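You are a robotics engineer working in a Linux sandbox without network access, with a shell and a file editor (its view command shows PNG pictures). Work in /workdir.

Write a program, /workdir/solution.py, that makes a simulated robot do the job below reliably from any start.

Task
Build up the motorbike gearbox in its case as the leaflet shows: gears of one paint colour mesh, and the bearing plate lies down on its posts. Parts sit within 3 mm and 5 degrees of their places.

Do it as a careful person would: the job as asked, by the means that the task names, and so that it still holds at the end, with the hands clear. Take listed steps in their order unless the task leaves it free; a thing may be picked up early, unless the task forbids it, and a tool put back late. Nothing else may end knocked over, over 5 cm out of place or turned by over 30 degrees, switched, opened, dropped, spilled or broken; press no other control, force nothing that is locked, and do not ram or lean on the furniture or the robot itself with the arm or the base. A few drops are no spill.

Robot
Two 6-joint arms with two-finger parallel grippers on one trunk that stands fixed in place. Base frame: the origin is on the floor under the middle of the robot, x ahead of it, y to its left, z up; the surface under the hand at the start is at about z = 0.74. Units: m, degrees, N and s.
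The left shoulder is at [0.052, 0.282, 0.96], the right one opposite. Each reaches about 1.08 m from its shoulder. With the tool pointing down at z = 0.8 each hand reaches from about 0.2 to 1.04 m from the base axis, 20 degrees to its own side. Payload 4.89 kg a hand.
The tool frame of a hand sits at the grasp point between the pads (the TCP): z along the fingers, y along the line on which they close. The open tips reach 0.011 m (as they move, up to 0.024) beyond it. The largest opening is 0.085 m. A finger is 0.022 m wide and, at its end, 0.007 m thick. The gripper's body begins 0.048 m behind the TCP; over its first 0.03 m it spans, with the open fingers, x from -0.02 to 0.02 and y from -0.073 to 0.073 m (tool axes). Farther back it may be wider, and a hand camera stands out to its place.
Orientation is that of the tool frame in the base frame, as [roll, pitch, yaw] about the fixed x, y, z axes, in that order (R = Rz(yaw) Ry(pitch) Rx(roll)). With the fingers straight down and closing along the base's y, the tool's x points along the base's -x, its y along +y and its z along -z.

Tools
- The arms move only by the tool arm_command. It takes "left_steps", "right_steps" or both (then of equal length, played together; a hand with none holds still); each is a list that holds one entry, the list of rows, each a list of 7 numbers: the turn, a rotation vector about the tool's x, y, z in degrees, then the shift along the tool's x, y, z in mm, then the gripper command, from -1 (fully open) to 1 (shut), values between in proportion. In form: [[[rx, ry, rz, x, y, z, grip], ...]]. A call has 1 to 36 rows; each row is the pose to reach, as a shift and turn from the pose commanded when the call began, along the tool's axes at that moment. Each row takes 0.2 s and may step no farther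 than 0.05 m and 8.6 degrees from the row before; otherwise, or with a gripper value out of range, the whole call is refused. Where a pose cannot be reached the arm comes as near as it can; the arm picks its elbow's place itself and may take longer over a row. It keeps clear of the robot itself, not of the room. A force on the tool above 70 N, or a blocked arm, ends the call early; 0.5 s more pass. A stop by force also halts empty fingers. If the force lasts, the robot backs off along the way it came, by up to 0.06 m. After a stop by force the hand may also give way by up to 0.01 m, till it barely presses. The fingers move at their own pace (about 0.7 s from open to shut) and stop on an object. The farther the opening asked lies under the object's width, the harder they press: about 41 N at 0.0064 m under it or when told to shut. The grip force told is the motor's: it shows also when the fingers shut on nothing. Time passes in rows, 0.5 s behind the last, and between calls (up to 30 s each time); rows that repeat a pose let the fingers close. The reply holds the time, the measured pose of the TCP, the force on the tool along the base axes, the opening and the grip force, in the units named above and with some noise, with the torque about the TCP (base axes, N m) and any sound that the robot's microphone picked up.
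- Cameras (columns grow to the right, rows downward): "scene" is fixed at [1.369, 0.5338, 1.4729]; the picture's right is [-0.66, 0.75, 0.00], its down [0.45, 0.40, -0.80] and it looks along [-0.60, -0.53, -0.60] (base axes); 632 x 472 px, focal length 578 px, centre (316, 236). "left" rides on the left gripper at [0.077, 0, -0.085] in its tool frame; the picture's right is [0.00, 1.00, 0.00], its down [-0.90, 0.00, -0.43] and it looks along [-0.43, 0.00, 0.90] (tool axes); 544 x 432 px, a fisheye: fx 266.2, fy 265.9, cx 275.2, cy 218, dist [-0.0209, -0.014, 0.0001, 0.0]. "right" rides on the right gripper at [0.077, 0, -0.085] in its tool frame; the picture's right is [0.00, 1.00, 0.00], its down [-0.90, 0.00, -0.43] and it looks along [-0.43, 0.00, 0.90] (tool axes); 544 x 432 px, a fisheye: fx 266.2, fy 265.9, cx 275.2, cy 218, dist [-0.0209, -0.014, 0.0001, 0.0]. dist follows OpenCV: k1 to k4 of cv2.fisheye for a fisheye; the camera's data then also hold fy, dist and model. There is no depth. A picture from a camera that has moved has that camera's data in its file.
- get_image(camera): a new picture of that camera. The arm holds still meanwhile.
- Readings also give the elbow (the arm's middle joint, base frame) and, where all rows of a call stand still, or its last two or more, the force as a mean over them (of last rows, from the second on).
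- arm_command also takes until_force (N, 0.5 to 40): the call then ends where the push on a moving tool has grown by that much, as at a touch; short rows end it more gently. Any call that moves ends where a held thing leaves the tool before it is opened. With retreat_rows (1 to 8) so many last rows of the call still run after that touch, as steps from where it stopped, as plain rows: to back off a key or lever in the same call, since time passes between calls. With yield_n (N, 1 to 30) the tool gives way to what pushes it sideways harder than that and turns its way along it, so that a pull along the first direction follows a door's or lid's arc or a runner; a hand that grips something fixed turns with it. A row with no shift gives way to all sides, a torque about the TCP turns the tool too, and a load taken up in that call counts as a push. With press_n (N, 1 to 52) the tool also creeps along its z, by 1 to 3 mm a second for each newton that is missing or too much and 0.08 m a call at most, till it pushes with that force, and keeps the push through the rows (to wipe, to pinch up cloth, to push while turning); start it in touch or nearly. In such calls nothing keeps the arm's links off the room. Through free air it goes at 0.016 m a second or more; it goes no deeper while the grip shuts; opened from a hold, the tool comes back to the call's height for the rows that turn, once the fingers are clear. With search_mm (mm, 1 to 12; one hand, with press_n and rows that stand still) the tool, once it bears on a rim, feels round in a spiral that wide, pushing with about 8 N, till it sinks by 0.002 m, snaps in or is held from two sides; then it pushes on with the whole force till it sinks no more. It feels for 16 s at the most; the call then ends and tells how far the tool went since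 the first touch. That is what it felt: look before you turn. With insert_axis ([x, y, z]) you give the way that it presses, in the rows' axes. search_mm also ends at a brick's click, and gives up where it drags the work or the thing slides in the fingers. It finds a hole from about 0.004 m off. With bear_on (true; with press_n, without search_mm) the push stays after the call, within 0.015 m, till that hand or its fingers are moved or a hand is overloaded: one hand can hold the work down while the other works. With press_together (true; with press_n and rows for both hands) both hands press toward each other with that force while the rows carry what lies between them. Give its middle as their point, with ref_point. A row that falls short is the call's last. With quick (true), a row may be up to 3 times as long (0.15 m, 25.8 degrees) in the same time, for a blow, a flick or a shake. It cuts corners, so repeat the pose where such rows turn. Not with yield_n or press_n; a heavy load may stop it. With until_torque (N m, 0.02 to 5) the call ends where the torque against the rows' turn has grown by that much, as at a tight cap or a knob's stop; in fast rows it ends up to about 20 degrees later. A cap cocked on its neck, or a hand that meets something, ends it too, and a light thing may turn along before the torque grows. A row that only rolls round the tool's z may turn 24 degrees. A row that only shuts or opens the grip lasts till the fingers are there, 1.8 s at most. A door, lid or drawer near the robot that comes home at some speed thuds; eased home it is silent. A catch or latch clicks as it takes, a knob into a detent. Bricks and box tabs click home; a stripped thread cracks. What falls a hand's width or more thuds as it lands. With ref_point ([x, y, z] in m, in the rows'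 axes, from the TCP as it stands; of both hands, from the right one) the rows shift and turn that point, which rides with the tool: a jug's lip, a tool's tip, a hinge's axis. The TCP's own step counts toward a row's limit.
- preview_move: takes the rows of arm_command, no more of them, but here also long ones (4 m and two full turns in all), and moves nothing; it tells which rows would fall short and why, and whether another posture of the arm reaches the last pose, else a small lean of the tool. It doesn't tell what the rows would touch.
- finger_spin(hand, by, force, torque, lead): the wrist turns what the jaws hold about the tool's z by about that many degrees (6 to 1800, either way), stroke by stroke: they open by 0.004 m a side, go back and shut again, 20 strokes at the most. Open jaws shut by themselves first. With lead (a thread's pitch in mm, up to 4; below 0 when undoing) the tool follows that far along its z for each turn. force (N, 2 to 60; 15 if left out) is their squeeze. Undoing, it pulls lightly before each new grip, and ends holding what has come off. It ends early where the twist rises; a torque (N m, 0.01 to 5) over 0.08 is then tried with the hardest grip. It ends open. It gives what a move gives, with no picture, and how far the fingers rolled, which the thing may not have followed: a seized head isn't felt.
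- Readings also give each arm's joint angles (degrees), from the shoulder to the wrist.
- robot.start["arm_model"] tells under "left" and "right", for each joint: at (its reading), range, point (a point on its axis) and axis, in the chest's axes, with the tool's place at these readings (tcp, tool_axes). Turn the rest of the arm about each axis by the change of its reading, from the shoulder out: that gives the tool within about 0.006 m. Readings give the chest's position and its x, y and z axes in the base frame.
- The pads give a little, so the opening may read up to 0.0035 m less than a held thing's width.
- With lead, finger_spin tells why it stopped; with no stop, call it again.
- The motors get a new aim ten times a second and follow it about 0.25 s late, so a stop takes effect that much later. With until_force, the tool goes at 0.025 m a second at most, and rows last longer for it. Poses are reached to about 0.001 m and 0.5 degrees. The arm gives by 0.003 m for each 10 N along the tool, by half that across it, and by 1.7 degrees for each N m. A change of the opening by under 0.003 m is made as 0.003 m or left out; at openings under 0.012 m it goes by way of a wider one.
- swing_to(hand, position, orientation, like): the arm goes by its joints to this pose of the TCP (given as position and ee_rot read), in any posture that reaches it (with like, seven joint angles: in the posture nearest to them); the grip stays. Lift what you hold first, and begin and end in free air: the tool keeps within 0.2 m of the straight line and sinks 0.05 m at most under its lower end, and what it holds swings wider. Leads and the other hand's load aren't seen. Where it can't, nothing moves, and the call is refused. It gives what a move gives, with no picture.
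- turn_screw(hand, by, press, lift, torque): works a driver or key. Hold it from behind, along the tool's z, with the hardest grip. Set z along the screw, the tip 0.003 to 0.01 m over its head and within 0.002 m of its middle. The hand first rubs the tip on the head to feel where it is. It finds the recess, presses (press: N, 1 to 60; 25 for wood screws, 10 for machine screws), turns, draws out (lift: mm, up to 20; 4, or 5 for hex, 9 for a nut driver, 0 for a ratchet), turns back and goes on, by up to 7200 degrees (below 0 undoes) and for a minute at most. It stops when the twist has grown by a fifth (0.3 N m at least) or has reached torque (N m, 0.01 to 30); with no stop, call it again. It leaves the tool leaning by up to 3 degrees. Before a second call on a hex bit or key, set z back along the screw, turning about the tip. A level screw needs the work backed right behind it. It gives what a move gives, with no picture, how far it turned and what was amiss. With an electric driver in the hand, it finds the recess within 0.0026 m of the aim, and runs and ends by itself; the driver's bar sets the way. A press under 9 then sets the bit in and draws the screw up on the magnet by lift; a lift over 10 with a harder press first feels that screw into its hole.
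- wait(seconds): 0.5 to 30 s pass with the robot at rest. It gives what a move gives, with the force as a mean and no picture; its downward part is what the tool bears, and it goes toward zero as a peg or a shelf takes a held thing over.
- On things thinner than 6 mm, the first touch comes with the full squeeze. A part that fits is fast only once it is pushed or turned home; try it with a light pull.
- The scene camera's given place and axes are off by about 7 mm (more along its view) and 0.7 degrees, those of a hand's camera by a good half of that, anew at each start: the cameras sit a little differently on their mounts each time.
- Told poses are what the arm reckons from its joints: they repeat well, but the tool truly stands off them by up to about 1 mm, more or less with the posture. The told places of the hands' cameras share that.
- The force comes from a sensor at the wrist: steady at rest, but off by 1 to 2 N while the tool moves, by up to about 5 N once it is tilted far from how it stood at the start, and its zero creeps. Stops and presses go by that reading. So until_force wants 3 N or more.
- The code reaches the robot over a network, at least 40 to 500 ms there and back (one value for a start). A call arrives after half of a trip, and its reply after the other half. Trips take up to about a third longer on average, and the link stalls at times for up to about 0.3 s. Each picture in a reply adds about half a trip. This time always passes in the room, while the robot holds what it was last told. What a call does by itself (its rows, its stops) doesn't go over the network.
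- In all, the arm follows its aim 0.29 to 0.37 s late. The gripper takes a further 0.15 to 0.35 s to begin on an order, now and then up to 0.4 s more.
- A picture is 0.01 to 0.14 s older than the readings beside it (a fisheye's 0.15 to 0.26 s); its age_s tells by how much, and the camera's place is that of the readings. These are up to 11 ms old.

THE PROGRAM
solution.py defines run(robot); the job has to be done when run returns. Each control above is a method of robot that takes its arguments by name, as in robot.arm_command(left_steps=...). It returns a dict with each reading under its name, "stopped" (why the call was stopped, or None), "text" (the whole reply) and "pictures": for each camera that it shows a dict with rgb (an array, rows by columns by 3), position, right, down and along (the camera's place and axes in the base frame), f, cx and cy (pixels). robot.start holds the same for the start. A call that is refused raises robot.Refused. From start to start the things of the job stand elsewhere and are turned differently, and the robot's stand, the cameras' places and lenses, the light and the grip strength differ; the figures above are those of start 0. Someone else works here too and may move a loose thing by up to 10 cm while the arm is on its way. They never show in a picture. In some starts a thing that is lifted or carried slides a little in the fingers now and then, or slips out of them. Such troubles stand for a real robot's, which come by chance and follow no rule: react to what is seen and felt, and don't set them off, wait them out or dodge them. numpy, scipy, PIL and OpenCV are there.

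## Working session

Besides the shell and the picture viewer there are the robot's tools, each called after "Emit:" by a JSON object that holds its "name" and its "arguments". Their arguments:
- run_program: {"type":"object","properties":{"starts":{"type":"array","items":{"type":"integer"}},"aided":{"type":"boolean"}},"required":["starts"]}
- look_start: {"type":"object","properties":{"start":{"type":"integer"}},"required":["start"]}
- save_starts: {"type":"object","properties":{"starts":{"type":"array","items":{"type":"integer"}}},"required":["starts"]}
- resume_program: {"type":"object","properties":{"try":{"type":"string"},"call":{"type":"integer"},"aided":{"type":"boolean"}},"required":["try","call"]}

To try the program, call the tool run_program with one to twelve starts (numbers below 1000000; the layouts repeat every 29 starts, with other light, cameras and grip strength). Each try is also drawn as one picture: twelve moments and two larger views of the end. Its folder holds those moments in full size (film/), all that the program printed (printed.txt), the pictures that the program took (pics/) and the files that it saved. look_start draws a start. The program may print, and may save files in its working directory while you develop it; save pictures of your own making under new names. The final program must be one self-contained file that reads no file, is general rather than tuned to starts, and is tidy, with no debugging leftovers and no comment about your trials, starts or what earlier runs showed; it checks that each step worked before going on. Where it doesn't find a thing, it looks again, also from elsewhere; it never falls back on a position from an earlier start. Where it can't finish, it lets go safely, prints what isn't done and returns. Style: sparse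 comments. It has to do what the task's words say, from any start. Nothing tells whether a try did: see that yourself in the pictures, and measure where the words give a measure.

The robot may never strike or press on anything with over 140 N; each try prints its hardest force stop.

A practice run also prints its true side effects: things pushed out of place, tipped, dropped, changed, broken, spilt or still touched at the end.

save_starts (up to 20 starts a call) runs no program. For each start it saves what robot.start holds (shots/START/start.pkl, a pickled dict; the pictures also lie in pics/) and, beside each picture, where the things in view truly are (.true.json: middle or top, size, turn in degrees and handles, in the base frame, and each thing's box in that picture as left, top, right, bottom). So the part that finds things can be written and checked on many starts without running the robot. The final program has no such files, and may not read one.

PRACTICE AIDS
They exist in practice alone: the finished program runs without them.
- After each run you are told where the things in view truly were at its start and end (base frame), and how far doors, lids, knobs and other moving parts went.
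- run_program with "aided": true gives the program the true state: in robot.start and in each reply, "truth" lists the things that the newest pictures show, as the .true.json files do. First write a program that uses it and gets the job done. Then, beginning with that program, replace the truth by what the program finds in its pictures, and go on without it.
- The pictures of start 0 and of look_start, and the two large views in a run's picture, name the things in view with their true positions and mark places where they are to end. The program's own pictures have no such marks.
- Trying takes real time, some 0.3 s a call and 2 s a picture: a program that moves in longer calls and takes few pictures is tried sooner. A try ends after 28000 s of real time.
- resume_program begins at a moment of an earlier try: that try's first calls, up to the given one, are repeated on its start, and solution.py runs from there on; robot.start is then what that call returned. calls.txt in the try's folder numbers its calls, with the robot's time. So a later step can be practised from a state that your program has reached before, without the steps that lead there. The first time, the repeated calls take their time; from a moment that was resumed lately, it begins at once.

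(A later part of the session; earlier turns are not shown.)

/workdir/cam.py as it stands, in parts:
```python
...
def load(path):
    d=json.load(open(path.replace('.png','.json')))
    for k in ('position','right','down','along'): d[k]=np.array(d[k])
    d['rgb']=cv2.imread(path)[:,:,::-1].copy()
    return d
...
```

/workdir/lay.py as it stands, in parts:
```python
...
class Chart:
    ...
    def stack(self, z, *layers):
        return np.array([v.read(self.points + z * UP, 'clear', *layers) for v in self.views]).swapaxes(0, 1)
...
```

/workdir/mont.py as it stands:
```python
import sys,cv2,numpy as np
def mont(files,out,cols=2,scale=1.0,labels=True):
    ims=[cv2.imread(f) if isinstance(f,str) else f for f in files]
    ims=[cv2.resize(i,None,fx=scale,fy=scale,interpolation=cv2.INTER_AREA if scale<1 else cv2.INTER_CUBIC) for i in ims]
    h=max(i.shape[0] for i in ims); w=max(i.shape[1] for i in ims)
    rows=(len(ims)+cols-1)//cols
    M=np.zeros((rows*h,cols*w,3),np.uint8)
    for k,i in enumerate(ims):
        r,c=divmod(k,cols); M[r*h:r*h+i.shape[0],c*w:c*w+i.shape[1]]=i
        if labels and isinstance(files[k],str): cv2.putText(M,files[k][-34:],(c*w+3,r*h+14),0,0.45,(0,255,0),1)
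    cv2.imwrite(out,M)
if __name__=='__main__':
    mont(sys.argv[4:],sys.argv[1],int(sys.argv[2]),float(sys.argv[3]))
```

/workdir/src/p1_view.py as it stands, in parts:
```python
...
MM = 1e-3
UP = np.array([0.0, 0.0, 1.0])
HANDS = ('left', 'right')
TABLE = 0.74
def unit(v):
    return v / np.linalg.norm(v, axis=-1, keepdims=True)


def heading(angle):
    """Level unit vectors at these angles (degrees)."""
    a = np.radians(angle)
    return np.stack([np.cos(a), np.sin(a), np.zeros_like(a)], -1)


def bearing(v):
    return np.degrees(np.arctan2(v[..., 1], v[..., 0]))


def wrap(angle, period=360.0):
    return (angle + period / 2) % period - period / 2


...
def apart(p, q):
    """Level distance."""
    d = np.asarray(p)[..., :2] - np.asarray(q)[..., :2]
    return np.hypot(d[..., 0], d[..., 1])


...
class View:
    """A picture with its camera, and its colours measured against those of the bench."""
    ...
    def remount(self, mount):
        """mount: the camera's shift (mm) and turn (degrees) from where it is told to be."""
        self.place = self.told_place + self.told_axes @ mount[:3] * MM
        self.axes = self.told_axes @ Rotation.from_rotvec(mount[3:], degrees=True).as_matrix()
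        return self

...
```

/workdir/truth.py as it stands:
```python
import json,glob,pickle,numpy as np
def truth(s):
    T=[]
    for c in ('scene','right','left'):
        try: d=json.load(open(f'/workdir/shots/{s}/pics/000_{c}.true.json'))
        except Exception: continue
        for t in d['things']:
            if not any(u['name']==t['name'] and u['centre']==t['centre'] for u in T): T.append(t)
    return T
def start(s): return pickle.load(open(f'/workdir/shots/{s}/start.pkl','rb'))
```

View /workdir/start0/pics/000_scene.png

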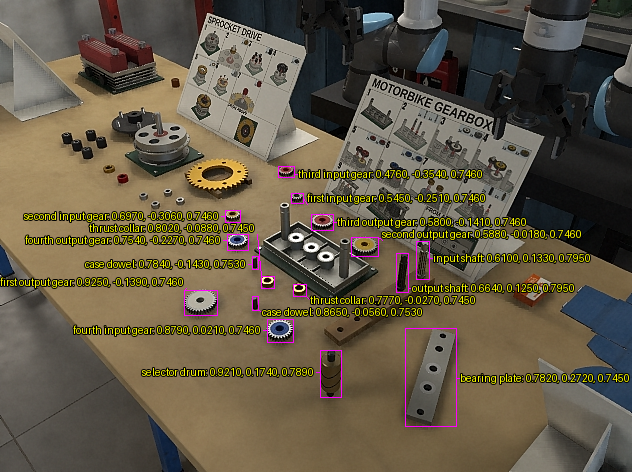

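```bash
cd /workdir && python3 -c "
from truth import *
for t in truth(0): print(t)
d=start(0); print(d.keys()); print(d['arm_model']['left'])
"; python3 mont.py v/a.png 2 1 shots/0/pics/000_left.png shots/0/pics/000_right.png shots/4/pics/000_left.png shots/4/pics/000_right.png
```

```text
{'name': 'input shaft', 'centre': [0.61, 0.133, 0.795], 'size': [0.019, 0.019, 0.098], 'yaw': 82.0, 'tilt': 0, 'foot_top_z': [0.746, 0.844], 'box': [416, 241, 429, 279]}
{'name': 'output shaft', 'centre': [0.664, 0.125, 0.795], 'size': [0.019, 0.019, 0.098], 'yaw': 82.0, 'tilt': 0, 'foot_top_z': [0.746, 0.844], 'box': [396, 253, 408, 292]}
{'name': 'selector drum', 'centre': [0.921, 0.174, 0.789], 'size': [0.03, 0.03, 0.098], 'yaw': -124.0, 'tilt': 0, 'foot_top_z': [0.74, 0.838], 'box': [320, 350, 341, 397]}
{'name': 'first input gear', 'centre': [0.545, -0.251, 0.746], 'size': [0.028, 0.028, 0.012], 'yaw': -178.0, 'tilt': 0, 'foot_top_z': [0.74, 0.752], 'box': [291, 193, 303, 203]}
{'name': 'first output gear', 'centre': [0.925, -0.139, 0.746], 'size': [0.059, 0.059, 0.012], 'yaw': 167.0, 'tilt': 0, 'foot_top_z': [0.74, 0.752], 'box': [184, 290, 217, 315]}
{'name': 'second input gear', 'centre': [0.697, -0.306, 0.746], 'size': [0.034, 0.033, 0.012], 'yaw': 141.0, 'tilt': 0, 'foot_top_z': [0.74, 0.752], 'box': [225, 210, 240, 222]}
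{'name': 'second output gear', 'centre': [0.588, -0.018, 0.746], 'size': [0.054, 0.054, 0.012], 'yaw': -135.0, 'tilt': 0, 'foot_top_z': [0.74, 0.752], 'box': [351, 237, 378, 256]}
{'name': 'third input gear', 'centre': [0.476, -0.354, 0.746], 'size': [0.039, 0.039, 0.012], 'yaw': -78.0, 'tilt': 0, 'foot_top_z': [0.74, 0.752], 'box': [278, 166, 294, 177]}
{'name': 'third output gear', 'centre': [0.58, -0.141, 0.746], 'size': [0.049, 0.049, 0.012], 'yaw': 57.0, 'tilt': 0, 'foot_top_z': [0.74, 0.752], 'box': [311, 214, 333, 230]}
{'name': 'fourth input gear', 'centre': [0.879, 0.021, 0.746], 'size': [0.045, 0.046, 0.012], 'yaw': 153.0, 'tilt': 0, 'foot_top_z': [0.74, 0.752], 'box': [267, 319, 293, 342]}
{'name': 'fourth output gear', 'centre': [0.754, -0.227, 0.746], 'size': [0.042, 0.042, 0.012], 'yaw': 151.0, 'tilt': 0, 'foot_top_z': [0.74, 0.752], 'box': [227, 234, 248, 250]}
{'name': 'thrust collar', 'centre': [0.777, -0.027, 0.745], 'size': [0.024, 0.023, 0.01], 'yaw': -24.0, 'tilt': 0, 'foot_top_z': [0.74, 0.75], 'box': [293, 284, 306, 296]}
{'name': 'case dowel', 'centre': [0.865, -0.056, 0.753], 'size': [0.01, 0.01, 0.026], 'yaw': 180.0, 'tilt': 0, 'foot_top_z': [0.74, 0.766], 'box': [252, 296, 258, 310]}
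{'name': 'thrust collar', 'centre': [0.802, -0.088, 0.745], 'size': [0.024, 0.023, 0.01], 'yaw': -178.0, 'tilt': 0, 'foot_top_z': [0.74, 0.75], 'box': [261, 276, 274, 288]}
{'name': 'case dowel', 'centre': [0.784, -0.143, 0.753], 'size': [0.01, 0.01, 0.026], 'yaw': -119.0, 'tilt': 0, 'foot_top_z': [0.74, 0.766], 'box': [252, 256, 258, 269]}
{'name': 'bearing plate', 'centre': [0.782, 0.272, 0.745], 'size': [0.192, 0.04, 0.01], 'yaw': 20.0, 'tilt': 0, 'foot_top_z': [0.74, 0.75], 'box': [405, 328, 456, 426]}
dict_keys(['stopped', 'text', 'time_s', 'left_position', 'left_ee_rot', 'left_contact_force', 'left_torque', 'left_finger_gap', 'left_grip_force', 'left_joint angles', 'left_elbow', 'right_position', 'right_ee_rot', 'right_contact_force', 'right_torque', 'right_finger_gap', 'right_grip_force', 'right_joint angles', 'right_elbow', 'chest position', 'chest axes', 'pictures', 'arm_model'])
{'at': [3.52, 3.54, 0.0, 96.53, 100.04, 90.0, 3.55], 'range': [[-170.0, 170.0], [-95.0, 112.0], [0.0, 0.0], [2.0, 164.0], [-66.0, 273.0], [-170.0, 170.0], [-175.0, 175.0]], 'point': [[0.06, 0.42, 0.0], [0.0515, 0.2823, 0.0], [0.0515, 0.2823, 0.0], [0.0858, 0.4114, 0.4242], [0.471, 0.3877, 0.3556], [0.4632, 0.261, 0.3556], [0.563, 0.2548, 0.2555]], 'axis': [[0.0, 0.0, -1.0], [0.0613, 0.9981, 0.0], [0.0, 0.0, 0.0], [0.0613, 0.9981, 0.0], [-0.0613, -0.9981, 0.0], [0.9981, -0.0613, -0.0007], [0.0007, -0.0001, 1.0]], 'slides': [False, False, False, False, False, False, False], 'tcp': [0.5629, 0.2548, 0.1135], 'tool_axes': [[-1.0, -0.0005, 0.0007], [-0.0005, 1.0, 0.0001], [-0.0007, 0.0001, -1.0]]}
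```

View /workdir/v/a.png

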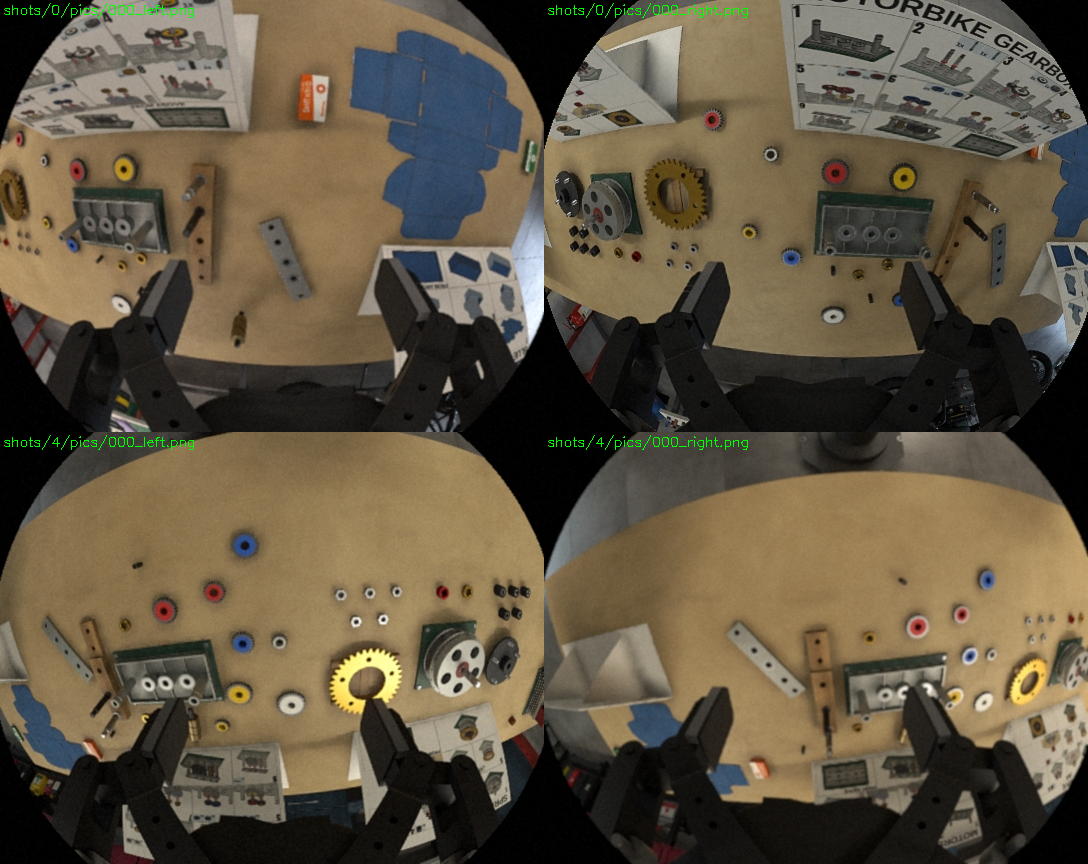

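```bash
cd /workdir && python3 -c "
from truth import *
np.set_printoptions(precision=3,suppress=True,linewidth=200)
for s in list(range(0,31,3))+[29,58]:
    d=start(s); T=truth(s)
    print(s,d['left_position'],d['right_position'],np.round(d['left_ee_rot']),d['chest position'],d['arm_model']['left']['point'][0],min(t['foot_top_z'][0] for t in T),len(T),d['pictures']['scene']['position'])
P=np.array([start(s)[h+'_position'] for s in range(31) for h in('left','right')]);P[:,1]=abs(P[:,1]);print(P.min(0),P.max(0))
g=[]
for s in range(29):
    T=[t for t in truth(s) if 'plate' not in t['name'] and t['tilt']<10]
    g.append(min(np.hypot(*(np.array(a['centre'])-b['centre'])[:2])-a['size'][0]/2-b['size'][0]/2 for i,a in enumerate(T) for b in T[:i]))
print(np.array(g))
"
```

```text
0 [0.563, 0.2548, 1.0735] [0.5337, -0.1707, 1.1052] [ 180.    0. -180.] [-0.0, -0.0001, 0.9601] [0.06, 0.42, 0.0] 0.74 16 [1.369 0.534 1.473]
3 [0.5392, 0.1528, 1.1149] [0.6217, -0.2758, 1.03] [180.   0. 180.] [-0.0001, 0.0, 0.9599] [0.06, 0.42, 0.0] 0.74 16 [ 0.893 -0.803  1.532]
6 [0.5082, 0.2348, 1.0576] [0.5335, -0.2641, 1.0553] [-180.    0.  180.] [-0.0, -0.0, 0.96] [0.06, 0.42, 0.0] 0.74 16 [1.137 0.499 1.629]
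9 [0.6156, 0.3694, 1.0417] [0.5959, -0.147, 1.0345] [180.   0. 180.] [0.0001, 0.0001, 0.9597] [0.06, 0.42, 0.0] 0.74 16 [0.141 0.091 2.121]
12 [0.6176, 0.2302, 1.1117] [0.6303, -0.3019, 1.038] [ 180.   -0. -180.] [-0.0, -0.0001, 0.96] [0.06, 0.42, 0.0] 0.74 16 [1.086 0.335 1.67 ]
15 [0.5746, 0.3289, 1.0949] [0.5447, -0.1349, 1.1143] [-180.    0. -180.] [0.0, 0.0, 0.96] [0.06, 0.42, 0.0] 0.74 16 [ 0.545 -0.665  1.431]
18 [0.6051, 0.1818, 1.09] [0.5095, -0.2341, 1.0977] [-180.    0. -180.] [0.0002, 0.0001, 0.9597] [0.06, 0.42, 0.0] 0.738 16 [ 1.323 -0.516  1.508]
21 [0.552, 0.1013, 1.0639] [0.6922, -0.416, 1.0204] [-180.    0. -180.] [0.0001, -0.0001, 0.96] [0.06, 0.42, 0.0] 0.74 16 [1.204 0.616 1.387]
24 [0.5401, 0.2936, 1.0801] [0.6407, -0.2063, 1.0671] [-180.    0. -180.] [0.0, -0.0, 0.9598] [0.06, 0.42, 0.0] 0.74 16 [ 0.166 -0.509  1.691]
27 [0.636, 0.3013, 1.0497] [0.6685, -0.3535, 1.0913] [ 180.    0. -180.] [-0.0002, 0.0, 0.96] [0.06, 0.42, 0.0] 0.74 16 [1.113 0.529 1.641]
30 [0.5765, 0.1934, 1.0725] [0.556, -0.288, 1.117] [180.   0. 180.] [0.0001, 0.0, 0.96] [0.06, 0.42, 0.0] 0.74 16 [ 0.477 -0.062  1.858]
29 [0.5654, 0.314, 1.1185] [0.6721, -0.248, 1.0357] [-180.    0. -180.] [0.0, 0.0001, 0.9599] [0.06, 0.42, 0.0] 0.74 16 [1.375 0.448 1.547]
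58 [0.5104, 0.2324, 1.0431] [0.5127, -0.2274, 1.1167] [-180.    0.  180.] [-0.0001, 0.0001, 0.96] [0.06, 0.42, 0.0] 0.74 16 [ 1.107 -0.513  1.723]
[0.493 0.088 1.02 ] [0.692 0.416 1.119]
[0.036 0.034 0.028 0.036 0.029 0.036 0.032 0.033 0.027 0.034 0.03  0.036 0.029 0.028 0.034 0.029 0.037 0.036 0.029 0.026 0.03  0.036 0.028 0.036 0.032 0.035 0.022 0.032 0.034]
```

```bash
cd /workdir && python3 -c "
from truth import *
np.set_printoptions(precision=3,suppress=True,linewidth=200)
for a,b,c in zip(truth(0),truth(29),truth(58)):
    print(a['name'],a['centre'],b['name'],b['centre'],c['centre'])
for a,b in zip(truth(1),truth(30)):
    print(a['name'],a['centre'],b['name'],b['centre'])
"
```

```text
input shaft [0.61, 0.133, 0.795] input shaft [0.61, 0.133, 0.795] [0.61, 0.133, 0.795]
output shaft [0.664, 0.125, 0.795] output shaft [0.664, 0.125, 0.795] [0.664, 0.125, 0.795]
selector drum [0.921, 0.174, 0.789] selector drum [0.921, 0.174, 0.789] [0.921, 0.174, 0.789]
first input gear [0.545, -0.251, 0.746] first input gear [0.545, -0.251, 0.746] [0.545, -0.251, 0.746]
first output gear [0.925, -0.139, 0.746] first output gear [0.925, -0.138, 0.746] [0.925, -0.139, 0.746]
second input gear [0.697, -0.306, 0.746] second input gear [0.697, -0.306, 0.746] [0.697, -0.306, 0.746]
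second output gear [0.588, -0.018, 0.746] second output gear [0.588, -0.017, 0.746] [0.588, -0.018, 0.746]
third input gear [0.476, -0.354, 0.746] third input gear [0.476, -0.354, 0.746] [0.476, -0.354, 0.746]
third output gear [0.58, -0.141, 0.746] third output gear [0.58, -0.141, 0.746] [0.58, -0.141, 0.746]
fourth input gear [0.879, 0.021, 0.746] fourth input gear [0.879, 0.022, 0.746] [0.879, 0.021, 0.746]
fourth output gear [0.754, -0.227, 0.746] fourth output gear [0.754, -0.227, 0.746] [0.754, -0.227, 0.746]
thrust collar [0.777, -0.027, 0.745] thrust collar [0.777, -0.027, 0.745] [0.777, -0.027, 0.745]
case dowel [0.865, -0.056, 0.753] case dowel [0.865, -0.056, 0.753] [0.865, -0.056, 0.753]
thrust collar [0.802, -0.088, 0.745] thrust collar [0.802, -0.087, 0.745] [0.802, -0.088, 0.745]
case dowel [0.784, -0.143, 0.753] case dowel [0.784, -0.142, 0.753] [0.784, -0.143, 0.753]
bearing plate [0.782, 0.272, 0.745] bearing plate [0.782, 0.272, 0.745] [0.782, 0.272, 0.745]
input shaft [0.783, -0.182, 0.795] input shaft [0.783, -0.182, 0.795]
output shaft [0.729, -0.192, 0.795] output shaft [0.729, -0.192, 0.795]
selector drum [0.75, -0.328, 0.789] selector drum [0.75, -0.328, 0.789]
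first input gear [0.501, -0.102, 0.746] first input gear [0.501, -0.102, 0.746]
first output gear [0.563, 0.152, 0.746] first output gear [0.563, 0.152, 0.746]
second input gear [0.536, -0.039, 0.746] second input gear [0.536, -0.039, 0.746]
second output gear [0.879, 0.022, 0.746] second output gear [0.879, 0.022, 0.746]
third input gear [0.868, 0.276, 0.746] third input gear [0.868, 0.276, 0.746]
third output gear [0.614, -0.057, 0.746] third output gear [0.614, -0.057, 0.746]
fourth input gear [0.74, 0.25, 0.746] fourth input gear [0.74, 0.25, 0.746]
fourth output gear [0.527, 0.262, 0.746] fourth output gear [0.527, 0.262, 0.746]
thrust collar [0.863, -0.177, 0.745] thrust collar [0.863, -0.177, 0.745]
case dowel [0.558, -0.291, 0.753] case dowel [0.558, -0.291, 0.753]
thrust collar [0.872, -0.051, 0.745] thrust collar [0.872, -0.051, 0.745]
case dowel [0.619, 0.044, 0.753] case dowel [0.619, 0.044, 0.753]
bearing plate [0.781, -0.265, 0.745] bearing plate [0.781, -0.265, 0.745]
```

```bash
cd /workdir && cat > src/p2_arm.py <<'EOF'


class Trouble(Exception):
    pass


def make_pose(point, yaw, lean=0.0):
    """The fingers point down, then tip toward the yaw by the lean; they always close on a level line."""
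    point, yaw, lean = np.asarray(point, float), np.asarray(yaw, float), np.asarray(lean, float)
    return np.stack(np.broadcast_arrays(point[..., 0], point[..., 1], point[..., 2], yaw, lean), -1)


def tool_axes(pose):
    lean = np.radians(pose[..., 4:5])
    y = heading(pose[..., 3] + 90)
    z = heading(pose[..., 3]) * np.sin(lean) - UP * np.cos(lean)
    return np.stack([np.cross(y, z), y, z], -1)


def shifted(pose, shift):
    moved = np.array(pose, float)
    moved[..., :3] += shift
    return moved


def backed(pose, distance):
    return shifted(pose, -distance * tool_axes(pose)[..., 2])


def between(start, goal, step, turn):
    change = goal - start
    count = int(max(np.linalg.norm(change[:3]) / step, np.hypot(*change[3:]) / turn)) + 1
    return start + change * np.arange(1, count + 1)[:, None] / count


def tip_reach(gap):
    """How far the finger tips reach beyond the TCP at this opening."""
    return np.sqrt(0.0572 ** 2 - ((gap - 0.012) / 2) ** 2) - 0.033


def hand_balls(gap):
    """The gripper as balls (x, y, z, radius) in the tool frame; the first 24 are the pads."""
    half, tip = gap / 2 / MM, tip_reach(gap) / MM
    pairs = [(x, half + 6, tip - z, 6) for x in (-6, 0, 6) for z in (5, 14, 23, 32)]
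    pairs += [(x, half + y, tip - z, 11) for x in (-8, 8) for y, z in ((13, 44), (21, 58), (20, 74))]
    pairs += [(x, 47 + half * 0.28, z, 15) for x in (-6, 6) for z in (-62, -82)]
    pairs += [(0, 16, -68, 21), (0, 22, -96, 26), (54, 8, -112, 16), (83, 9, -100, 22), (-42, 9, -102, 20)]
    return np.array([(x, side * y, z, r) for x, y, z, r in pairs for side in (1, -1)]) * MM


class Hand:
    """One arm: its readings, its shape in a given pose, and its plain moves."""

    def __init__(self, robot, name, readings):
        self.robot, self.name, self.readings = robot, name, readings
        self.side = 1 if name == 'left' else -1
        self.base = np.add(readings['chest position'], robot.start['arm_model'][name]['point'][0])
        self.rest = make_pose((0.42, 0.56 * self.side, TABLE + 0.4), 0)
        self.grip, self.mount, self.tint = -1.0, np.zeros(6), None

    def reading(self, key):
        return np.array(self.readings[f'{self.name}_{key}'], float)

    @property
    def position(self):
        return self.reading('position')

    @property
    def axes(self):
        return Rotation.from_euler('xyz', self.reading('ee_rot'), degrees=True).as_matrix()

    @property
    def gap(self):
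        return float(self.reading('finger_gap'))

    @property
    def pose(self):
        _, y, z = self.axes.T
        yaw = bearing(y) - 90
        return self.unwound(make_pose(self.position, yaw, np.degrees(np.arctan2(z @ heading(yaw), -z[2]))))

    def swing(self, wrist):
        """The bearing of the plane in which the arm folds."""
        offset = np.arcsin(0.134 / np.maximum(apart(wrist, self.base), 0.135))
        return bearing(wrist - self.base) + self.side * np.degrees(offset)

    def unwound(self, pose):
        """The same pose, its yaw counted the way that the wrist can turn."""
        pose, swing = np.array(pose, float), self.swing(backed(pose, 0.242)[..., :3])
        pose[..., 3] = swing + wrap(pose[..., 3] - swing)
        return pose

    def shape(self, poses):
        """Whether the poses can be reached, and the arm in them as balls (centres, radii)."""
        x, _, z = np.moveaxis(tool_axes(poses), -1, 0)
        wrist = poses[:, :3] - 0.242 * z
        swing = self.swing(wrist)
        out, across = heading(swing), heading(swing + 90)
        inward, link = -self.side * across, unit(np.cross(z, across))
        knuckle = wrist - 0.1 * link - 0.134 * inward
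        ahead, above = ((knuckle - self.base) * out).sum(1), knuckle[:, 2] - self.base[2]
        span = np.hypot(ahead, above)
        rise = np.arctan2(above, ahead) + np.arccos(np.minimum((0.425 ** 2 + span ** 2 - 0.392 ** 2) / (0.85 * span), 1))
        elbow = self.base + 0.425 * (out * np.cos(rise)[:, None] + UP * np.sin(rise)[:, None])
        roll = np.degrees(np.arctan2((np.cross(x, link) * z).sum(1), -(x * link).sum(1)))
        tilt = np.degrees(np.arctan2((z * out).sum(1), -z[:, 2]))
        reached = ((span < 0.812) & (span > 0.22) & (abs(wrap(roll - poses[:, 3] + swing) + poses[:, 3] - swing) < 168)
                   & (abs((z * across).sum(1)) < 0.93) & (tilt > -55) & (wrist[:, 0] > 0.26))
        balls = [(self.base + (elbow - self.base) * t + 0.138 * inward, 0.05) for t in np.linspace(0.45, 1, 8)]
        balls += [(elbow + t * inward, 0.058) for t in (0.02, 0.06, 0.1, 0.15)]
        balls += [(elbow + (knuckle - elbow) * t + 0.007 * inward, 0.041) for t in np.linspace(0.1, 1, 12)]
        balls += [(knuckle + t * inward, 0.043) for t in (-0.015, 0.045, 0.09, 0.14)]
        balls += [(wrist - 0.05 * link, 0.041)] + [(wrist + t * z, 0.041) for t in (-0.025, 0.02, 0.06, 0.1)]
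        return reached, np.stack([p for p, _ in balls], 1), np.array([r for _, r in balls])

    def send(self, rows, **options):
        reply = self.robot.arm_command(**{f'{self.name}_steps': [rows]}, **options)
        self.readings.update(reply)
        return reply['stopped']

    def follow(self, poses, **options):
        """Runs through poses that lie a row apart; tells why it was stopped, if it was."""
        for first in range(0, len(poses), 22):
            part, axes = np.array(poses[first:first + 22]), self.axes
            turns = Rotation.from_matrix(axes.T @ tool_axes(part)).as_rotvec(degrees=True)
            shifts = (part[:, :3] - self.position) @ axes / MM
            stopped = self.send(np.c_[turns, shifts, np.full(len(part), self.grip)].tolist(), **options)
            if stopped:
                return stopped
        return None

    def move(self, *goals, step=0.04):
        """Straight lines through free air, with a halt at each goal."""
        poses, start = [], self.pose
        for goal in goals:
            poses += [*between(start, goal, step, 7.0), goal, goal]
            start = goal
        stopped = self.follow(poses[:-1])
        if stopped or np.linalg.norm(self.position - start[:3]) > 0.008:
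            raise Trouble(f'the {self.name} arm fell short of its aim ({stopped or "out of reach"})')

    def settle(self, goal, tolerance=0.3 * MM):
        for _ in range(4):
            pose = self.pose
            if np.linalg.norm(pose[:3] - goal[:3]) < tolerance and abs(pose[3:] - goal[3:]).max() < 0.25:
                break
            self.move(goal)

    def set_gap(self, gap):
        self.grip = float(np.clip(1 - gap / 0.0425, -1, 1))
        self.send([[0.0] * 6 + [self.grip]])

    def look(self):
        view = View(self.robot.get_image(camera=self.name)['pictures'][self.name], self.tint)
        return view.remount(self.mount)
EOF
cat > src/x_survey.py <<'EOF'

import pickle
def run(robot):
    R=dict(robot.start); H=[Hand(robot,n,R) for n in HANDS]; log=[(n,robot.start['pictures'][n]) for n in ('left','right','scene')]
    H[0].move(shifted(H[0].pose,.06*UP),H[0].rest)
    H[1].move(shifted(H[1].pose,.06*UP))
    for h in H[::-1]:
        s=h.side
        for x,y,yaw,lean in ((.38,.22,0,0),(.62,.08,0,0),(.84,.14,0,10),(.8,.36,-150,0),(.55,.45,-90,0)):
            p=make_pose((x,y*s,1.085),yaw*s,lean)
            ok,S,r=h.shape(p[None]); h.move(p); 
            if not ok[0] or np.linalg.norm(h.position-p[:3])>.002: print(ok,h.pose.round(3),h.reading('joint angles'))
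            log.append((h.name,robot.get_image(camera=h.name)['pictures'][h.name]))
        h.move(h.rest)
    pickle.dump(log,open('log.pkl','wb'))
EOF
cat src/p1_view.py src/p2_arm.py src/x_survey.py > solution.py
```

```text
(no output)
```

Emit:
{"name": "run_program", "arguments": {"starts": [3,4], "aided": true}}

```text
start 3: the program ran to its end; ended at 54 s after 26 calls; force stops 0; side effects: none; picture: runs/009_start3/film.png
truly, at the start (base frame, m): input shaft middle [0.639, 0.077, 0.795], turned 87.0 degrees; output shaft middle [0.694, 0.074, 0.795], turned 87.0 degrees; selector drum middle [0.865, -0.112, 0.789], turned -57.0 degrees; first input gear middle [0.896, -0.011, 0.746], turned 55.0 degrees; first output gear middle [0.796, -0.335, 0.746], turned 13.0 degrees; second input gear middle [0.94, -0.357, 0.746], turned -129.0 degrees; second output gear middle [0.566, -0.236, 0.746], turned -12.0 degrees; third input gear middle [0.67, -0.331, 0.746], turned -74.0 degrees; third output gear middle [0.618, -0.146, 0.746], turned -94.0 degrees; fourth input gear middle [0.462, -0.336, 0.746], turned 78.0 degrees; fourth output gear middle [0.867, -0.248, 0.746], turned 88.0 degrees; thrust collar middle [0.742, -0.222, 0.745], turned 113.0 degrees; case dowel middle [0.641, -0.064, 0.753], turned -49.0 degrees; thrust collar middle [1.02, 0.09, 0.745], turned -19.0 degrees; case dowel middle [0.955, -0.258, 0.753], turned 122.0 degrees; bearing plate middle [0.793, 0.205, 0.745], turned -137.0 degrees
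truly, at the end (base frame, m): input shaft middle [0.639, 0.077, 0.795], turned 87.0 degrees; output shaft middle [0.694, 0.074, 0.795], turned 87.0 degrees; selector drum middle [0.865, -0.112, 0.789], turned -57.0 degrees; first input gear middle [0.896, -0.011, 0.746], turned 55.0 degrees; first output gear middle [0.796, -0.335, 0.746], turned 13.0 degrees; second input gear middle [0.94, -0.357, 0.746], turned -129.0 degrees; second output gear middle [0.566, -0.236, 0.746], turned -12.0 degrees; third input gear middle [0.67, -0.331, 0.746], turned -74.0 degrees; third output gear middle [0.618, -0.146, 0.746], turned -94.0 degrees; fourth input gear middle [0.462, -0.336, 0.746], turned 78.0 degrees; fourth output gear middle [0.867, -0.248, 0.746], turned 88.0 degrees; thrust collar middle [0.742, -0.222, 0.745], turned 113.0 degrees; case dowel middle [0.641, -0.064, 0.753], turned -49.0 degrees; thrust collar middle [1.02, 0.09, 0.745], turned -19.0 degrees; case dowel middle [0.955, -0.258, 0.753], turned 122.0 degrees; bearing plate middle [0.793, 0.205, 0.745], turned -137.0 degrees
[False] [  0.799  -0.359   1.085 149.9    -0.   ] [  -5.7   34.2    0.    53.6   87.7   90.1 -155.5]
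[False] [ 0.55  -0.451  1.084 90.199  0.5  ] [ -19.7   -2.     0.   100.6   98.5   89.5 -109.9]
[False] [   0.8      0.36     1.085 -149.899   -0.3  ] [  -5.7   33.9    0.    54.    88.2   90.2 -155.6]
[False] [  0.55    0.45    1.085 -90.001   0.2  ] [ -19.4   -2.     0.   100.3   98.1   89.8 -109.5]

start 4: the program ran to its end; ended at 46 s after 26 calls; force stops 0; side effects: none; picture: runs/009_start4/film.png
truly, at the start (base frame, m): input shaft middle [0.867, -0.127, 0.795], turned -84.0 degrees; output shaft middle [0.813, -0.133, 0.795], turned -84.0 degrees; selector drum middle [0.891, 0.061, 0.755], turned -93.0 degrees; first input gear middle [0.695, 0.247, 0.746], turned 126.0 degrees; first output gear middle [0.831, 0.272, 0.746], turned 127.0 degrees; second input gear middle [0.893, 0.125, 0.746], turned 74.0 degrees; second output gear middle [0.806, 0.169, 0.746], turned 107.0 degrees; third input gear middle [0.604, 0.138, 0.746], turned -12.0 degrees; third output gear middle [0.633, 0.043, 0.746], turned 69.0 degrees; fourth input gear middle [0.528, 0.192, 0.746], turned 167.0 degrees; fourth output gear middle [0.698, 0.183, 0.746], turned 21.0 degrees; thrust collar middle [0.886, -0.057, 0.745], turned 77.0 degrees; case dowel middle [0.545, 0.002, 0.753], turned -156.0 degrees; thrust collar middle [0.658, -0.051, 0.745], turned 59.0 degrees; case dowel middle [0.951, -0.186, 0.753], turned -137.0 degrees; bearing plate middle [0.71, -0.25, 0.745], turned -141.0 degrees
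truly, at the end (base frame, m): input shaft middle [0.867, -0.127, 0.795], turned -84.0 degrees; output shaft middle [0.813, -0.133, 0.795], turned -84.0 degrees; selector drum middle [0.891, 0.061, 0.755], turned -93.0 degrees; first input gear middle [0.695, 0.247, 0.746], turned 126.0 degrees; first output gear middle [0.831, 0.272, 0.746], turned 127.0 degrees; second input gear middle [0.893, 0.125, 0.746], turned 74.0 degrees; second output gear middle [0.806, 0.169, 0.746], turned 107.0 degrees; third input gear middle [0.604, 0.138, 0.746], turned -12.0 degrees; third output gear middle [0.633, 0.043, 0.746], turned 69.0 degrees; fourth input gear middle [0.528, 0.192, 0.746], turned 167.0 degrees; fourth output gear middle [0.698, 0.183, 0.746], turned 21.0 degrees; thrust collar middle [0.886, -0.057, 0.745], turned 77.0 degrees; case dowel middle [0.545, 0.002, 0.753], turned -156.0 degrees; thrust collar middle [0.658, -0.051, 0.745], turned 59.0 degrees; case dowel middle [0.951, -0.186, 0.753], turned -137.0 degrees; bearing plate middle [0.71, -0.25, 0.745], turned -141.0 degrees
[False] [ 8.000e-01 -3.600e-01  1.084e+00  1.500e+02  1.000e-01] [  -5.7   34.3    0.    53.3   87.5   90.  -155.7]
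[False] [ 0.55  -0.45   1.086 90.     0.   ] [ -19.4   -2.2    0.   100.5   98.5   90.  -109.3]
[False] [ 8.000e-01  3.600e-01  1.085e+00 -1.499e+02  1.000e-01] [  -5.7   34.2    0.    53.4   87.4   90.1 -155.6]
[False] [  0.551   0.451   1.085 -90.1     0.1  ] [ -19.4   -2.     0.   100.4   98.4   90.  -109.5]
```

```bash
cd /workdir && sed -i 's/(np.cross(x, link) \* z)/(np.cross(link, x) * z)/' src/p2_arm.py && cat src/p1_view.py src/p2_arm.py src/x_survey.py > solution.py && python3 -c "
import pickle,cv2
from mont import mont
L=pickle.load(open('runs/009_start3/log.pkl','rb'))
mont([p['rgb'][:,:,::-1].copy() for n,p in L[3:]],'v/a.png',4,0.8)
"
```

```text
(no output)
```

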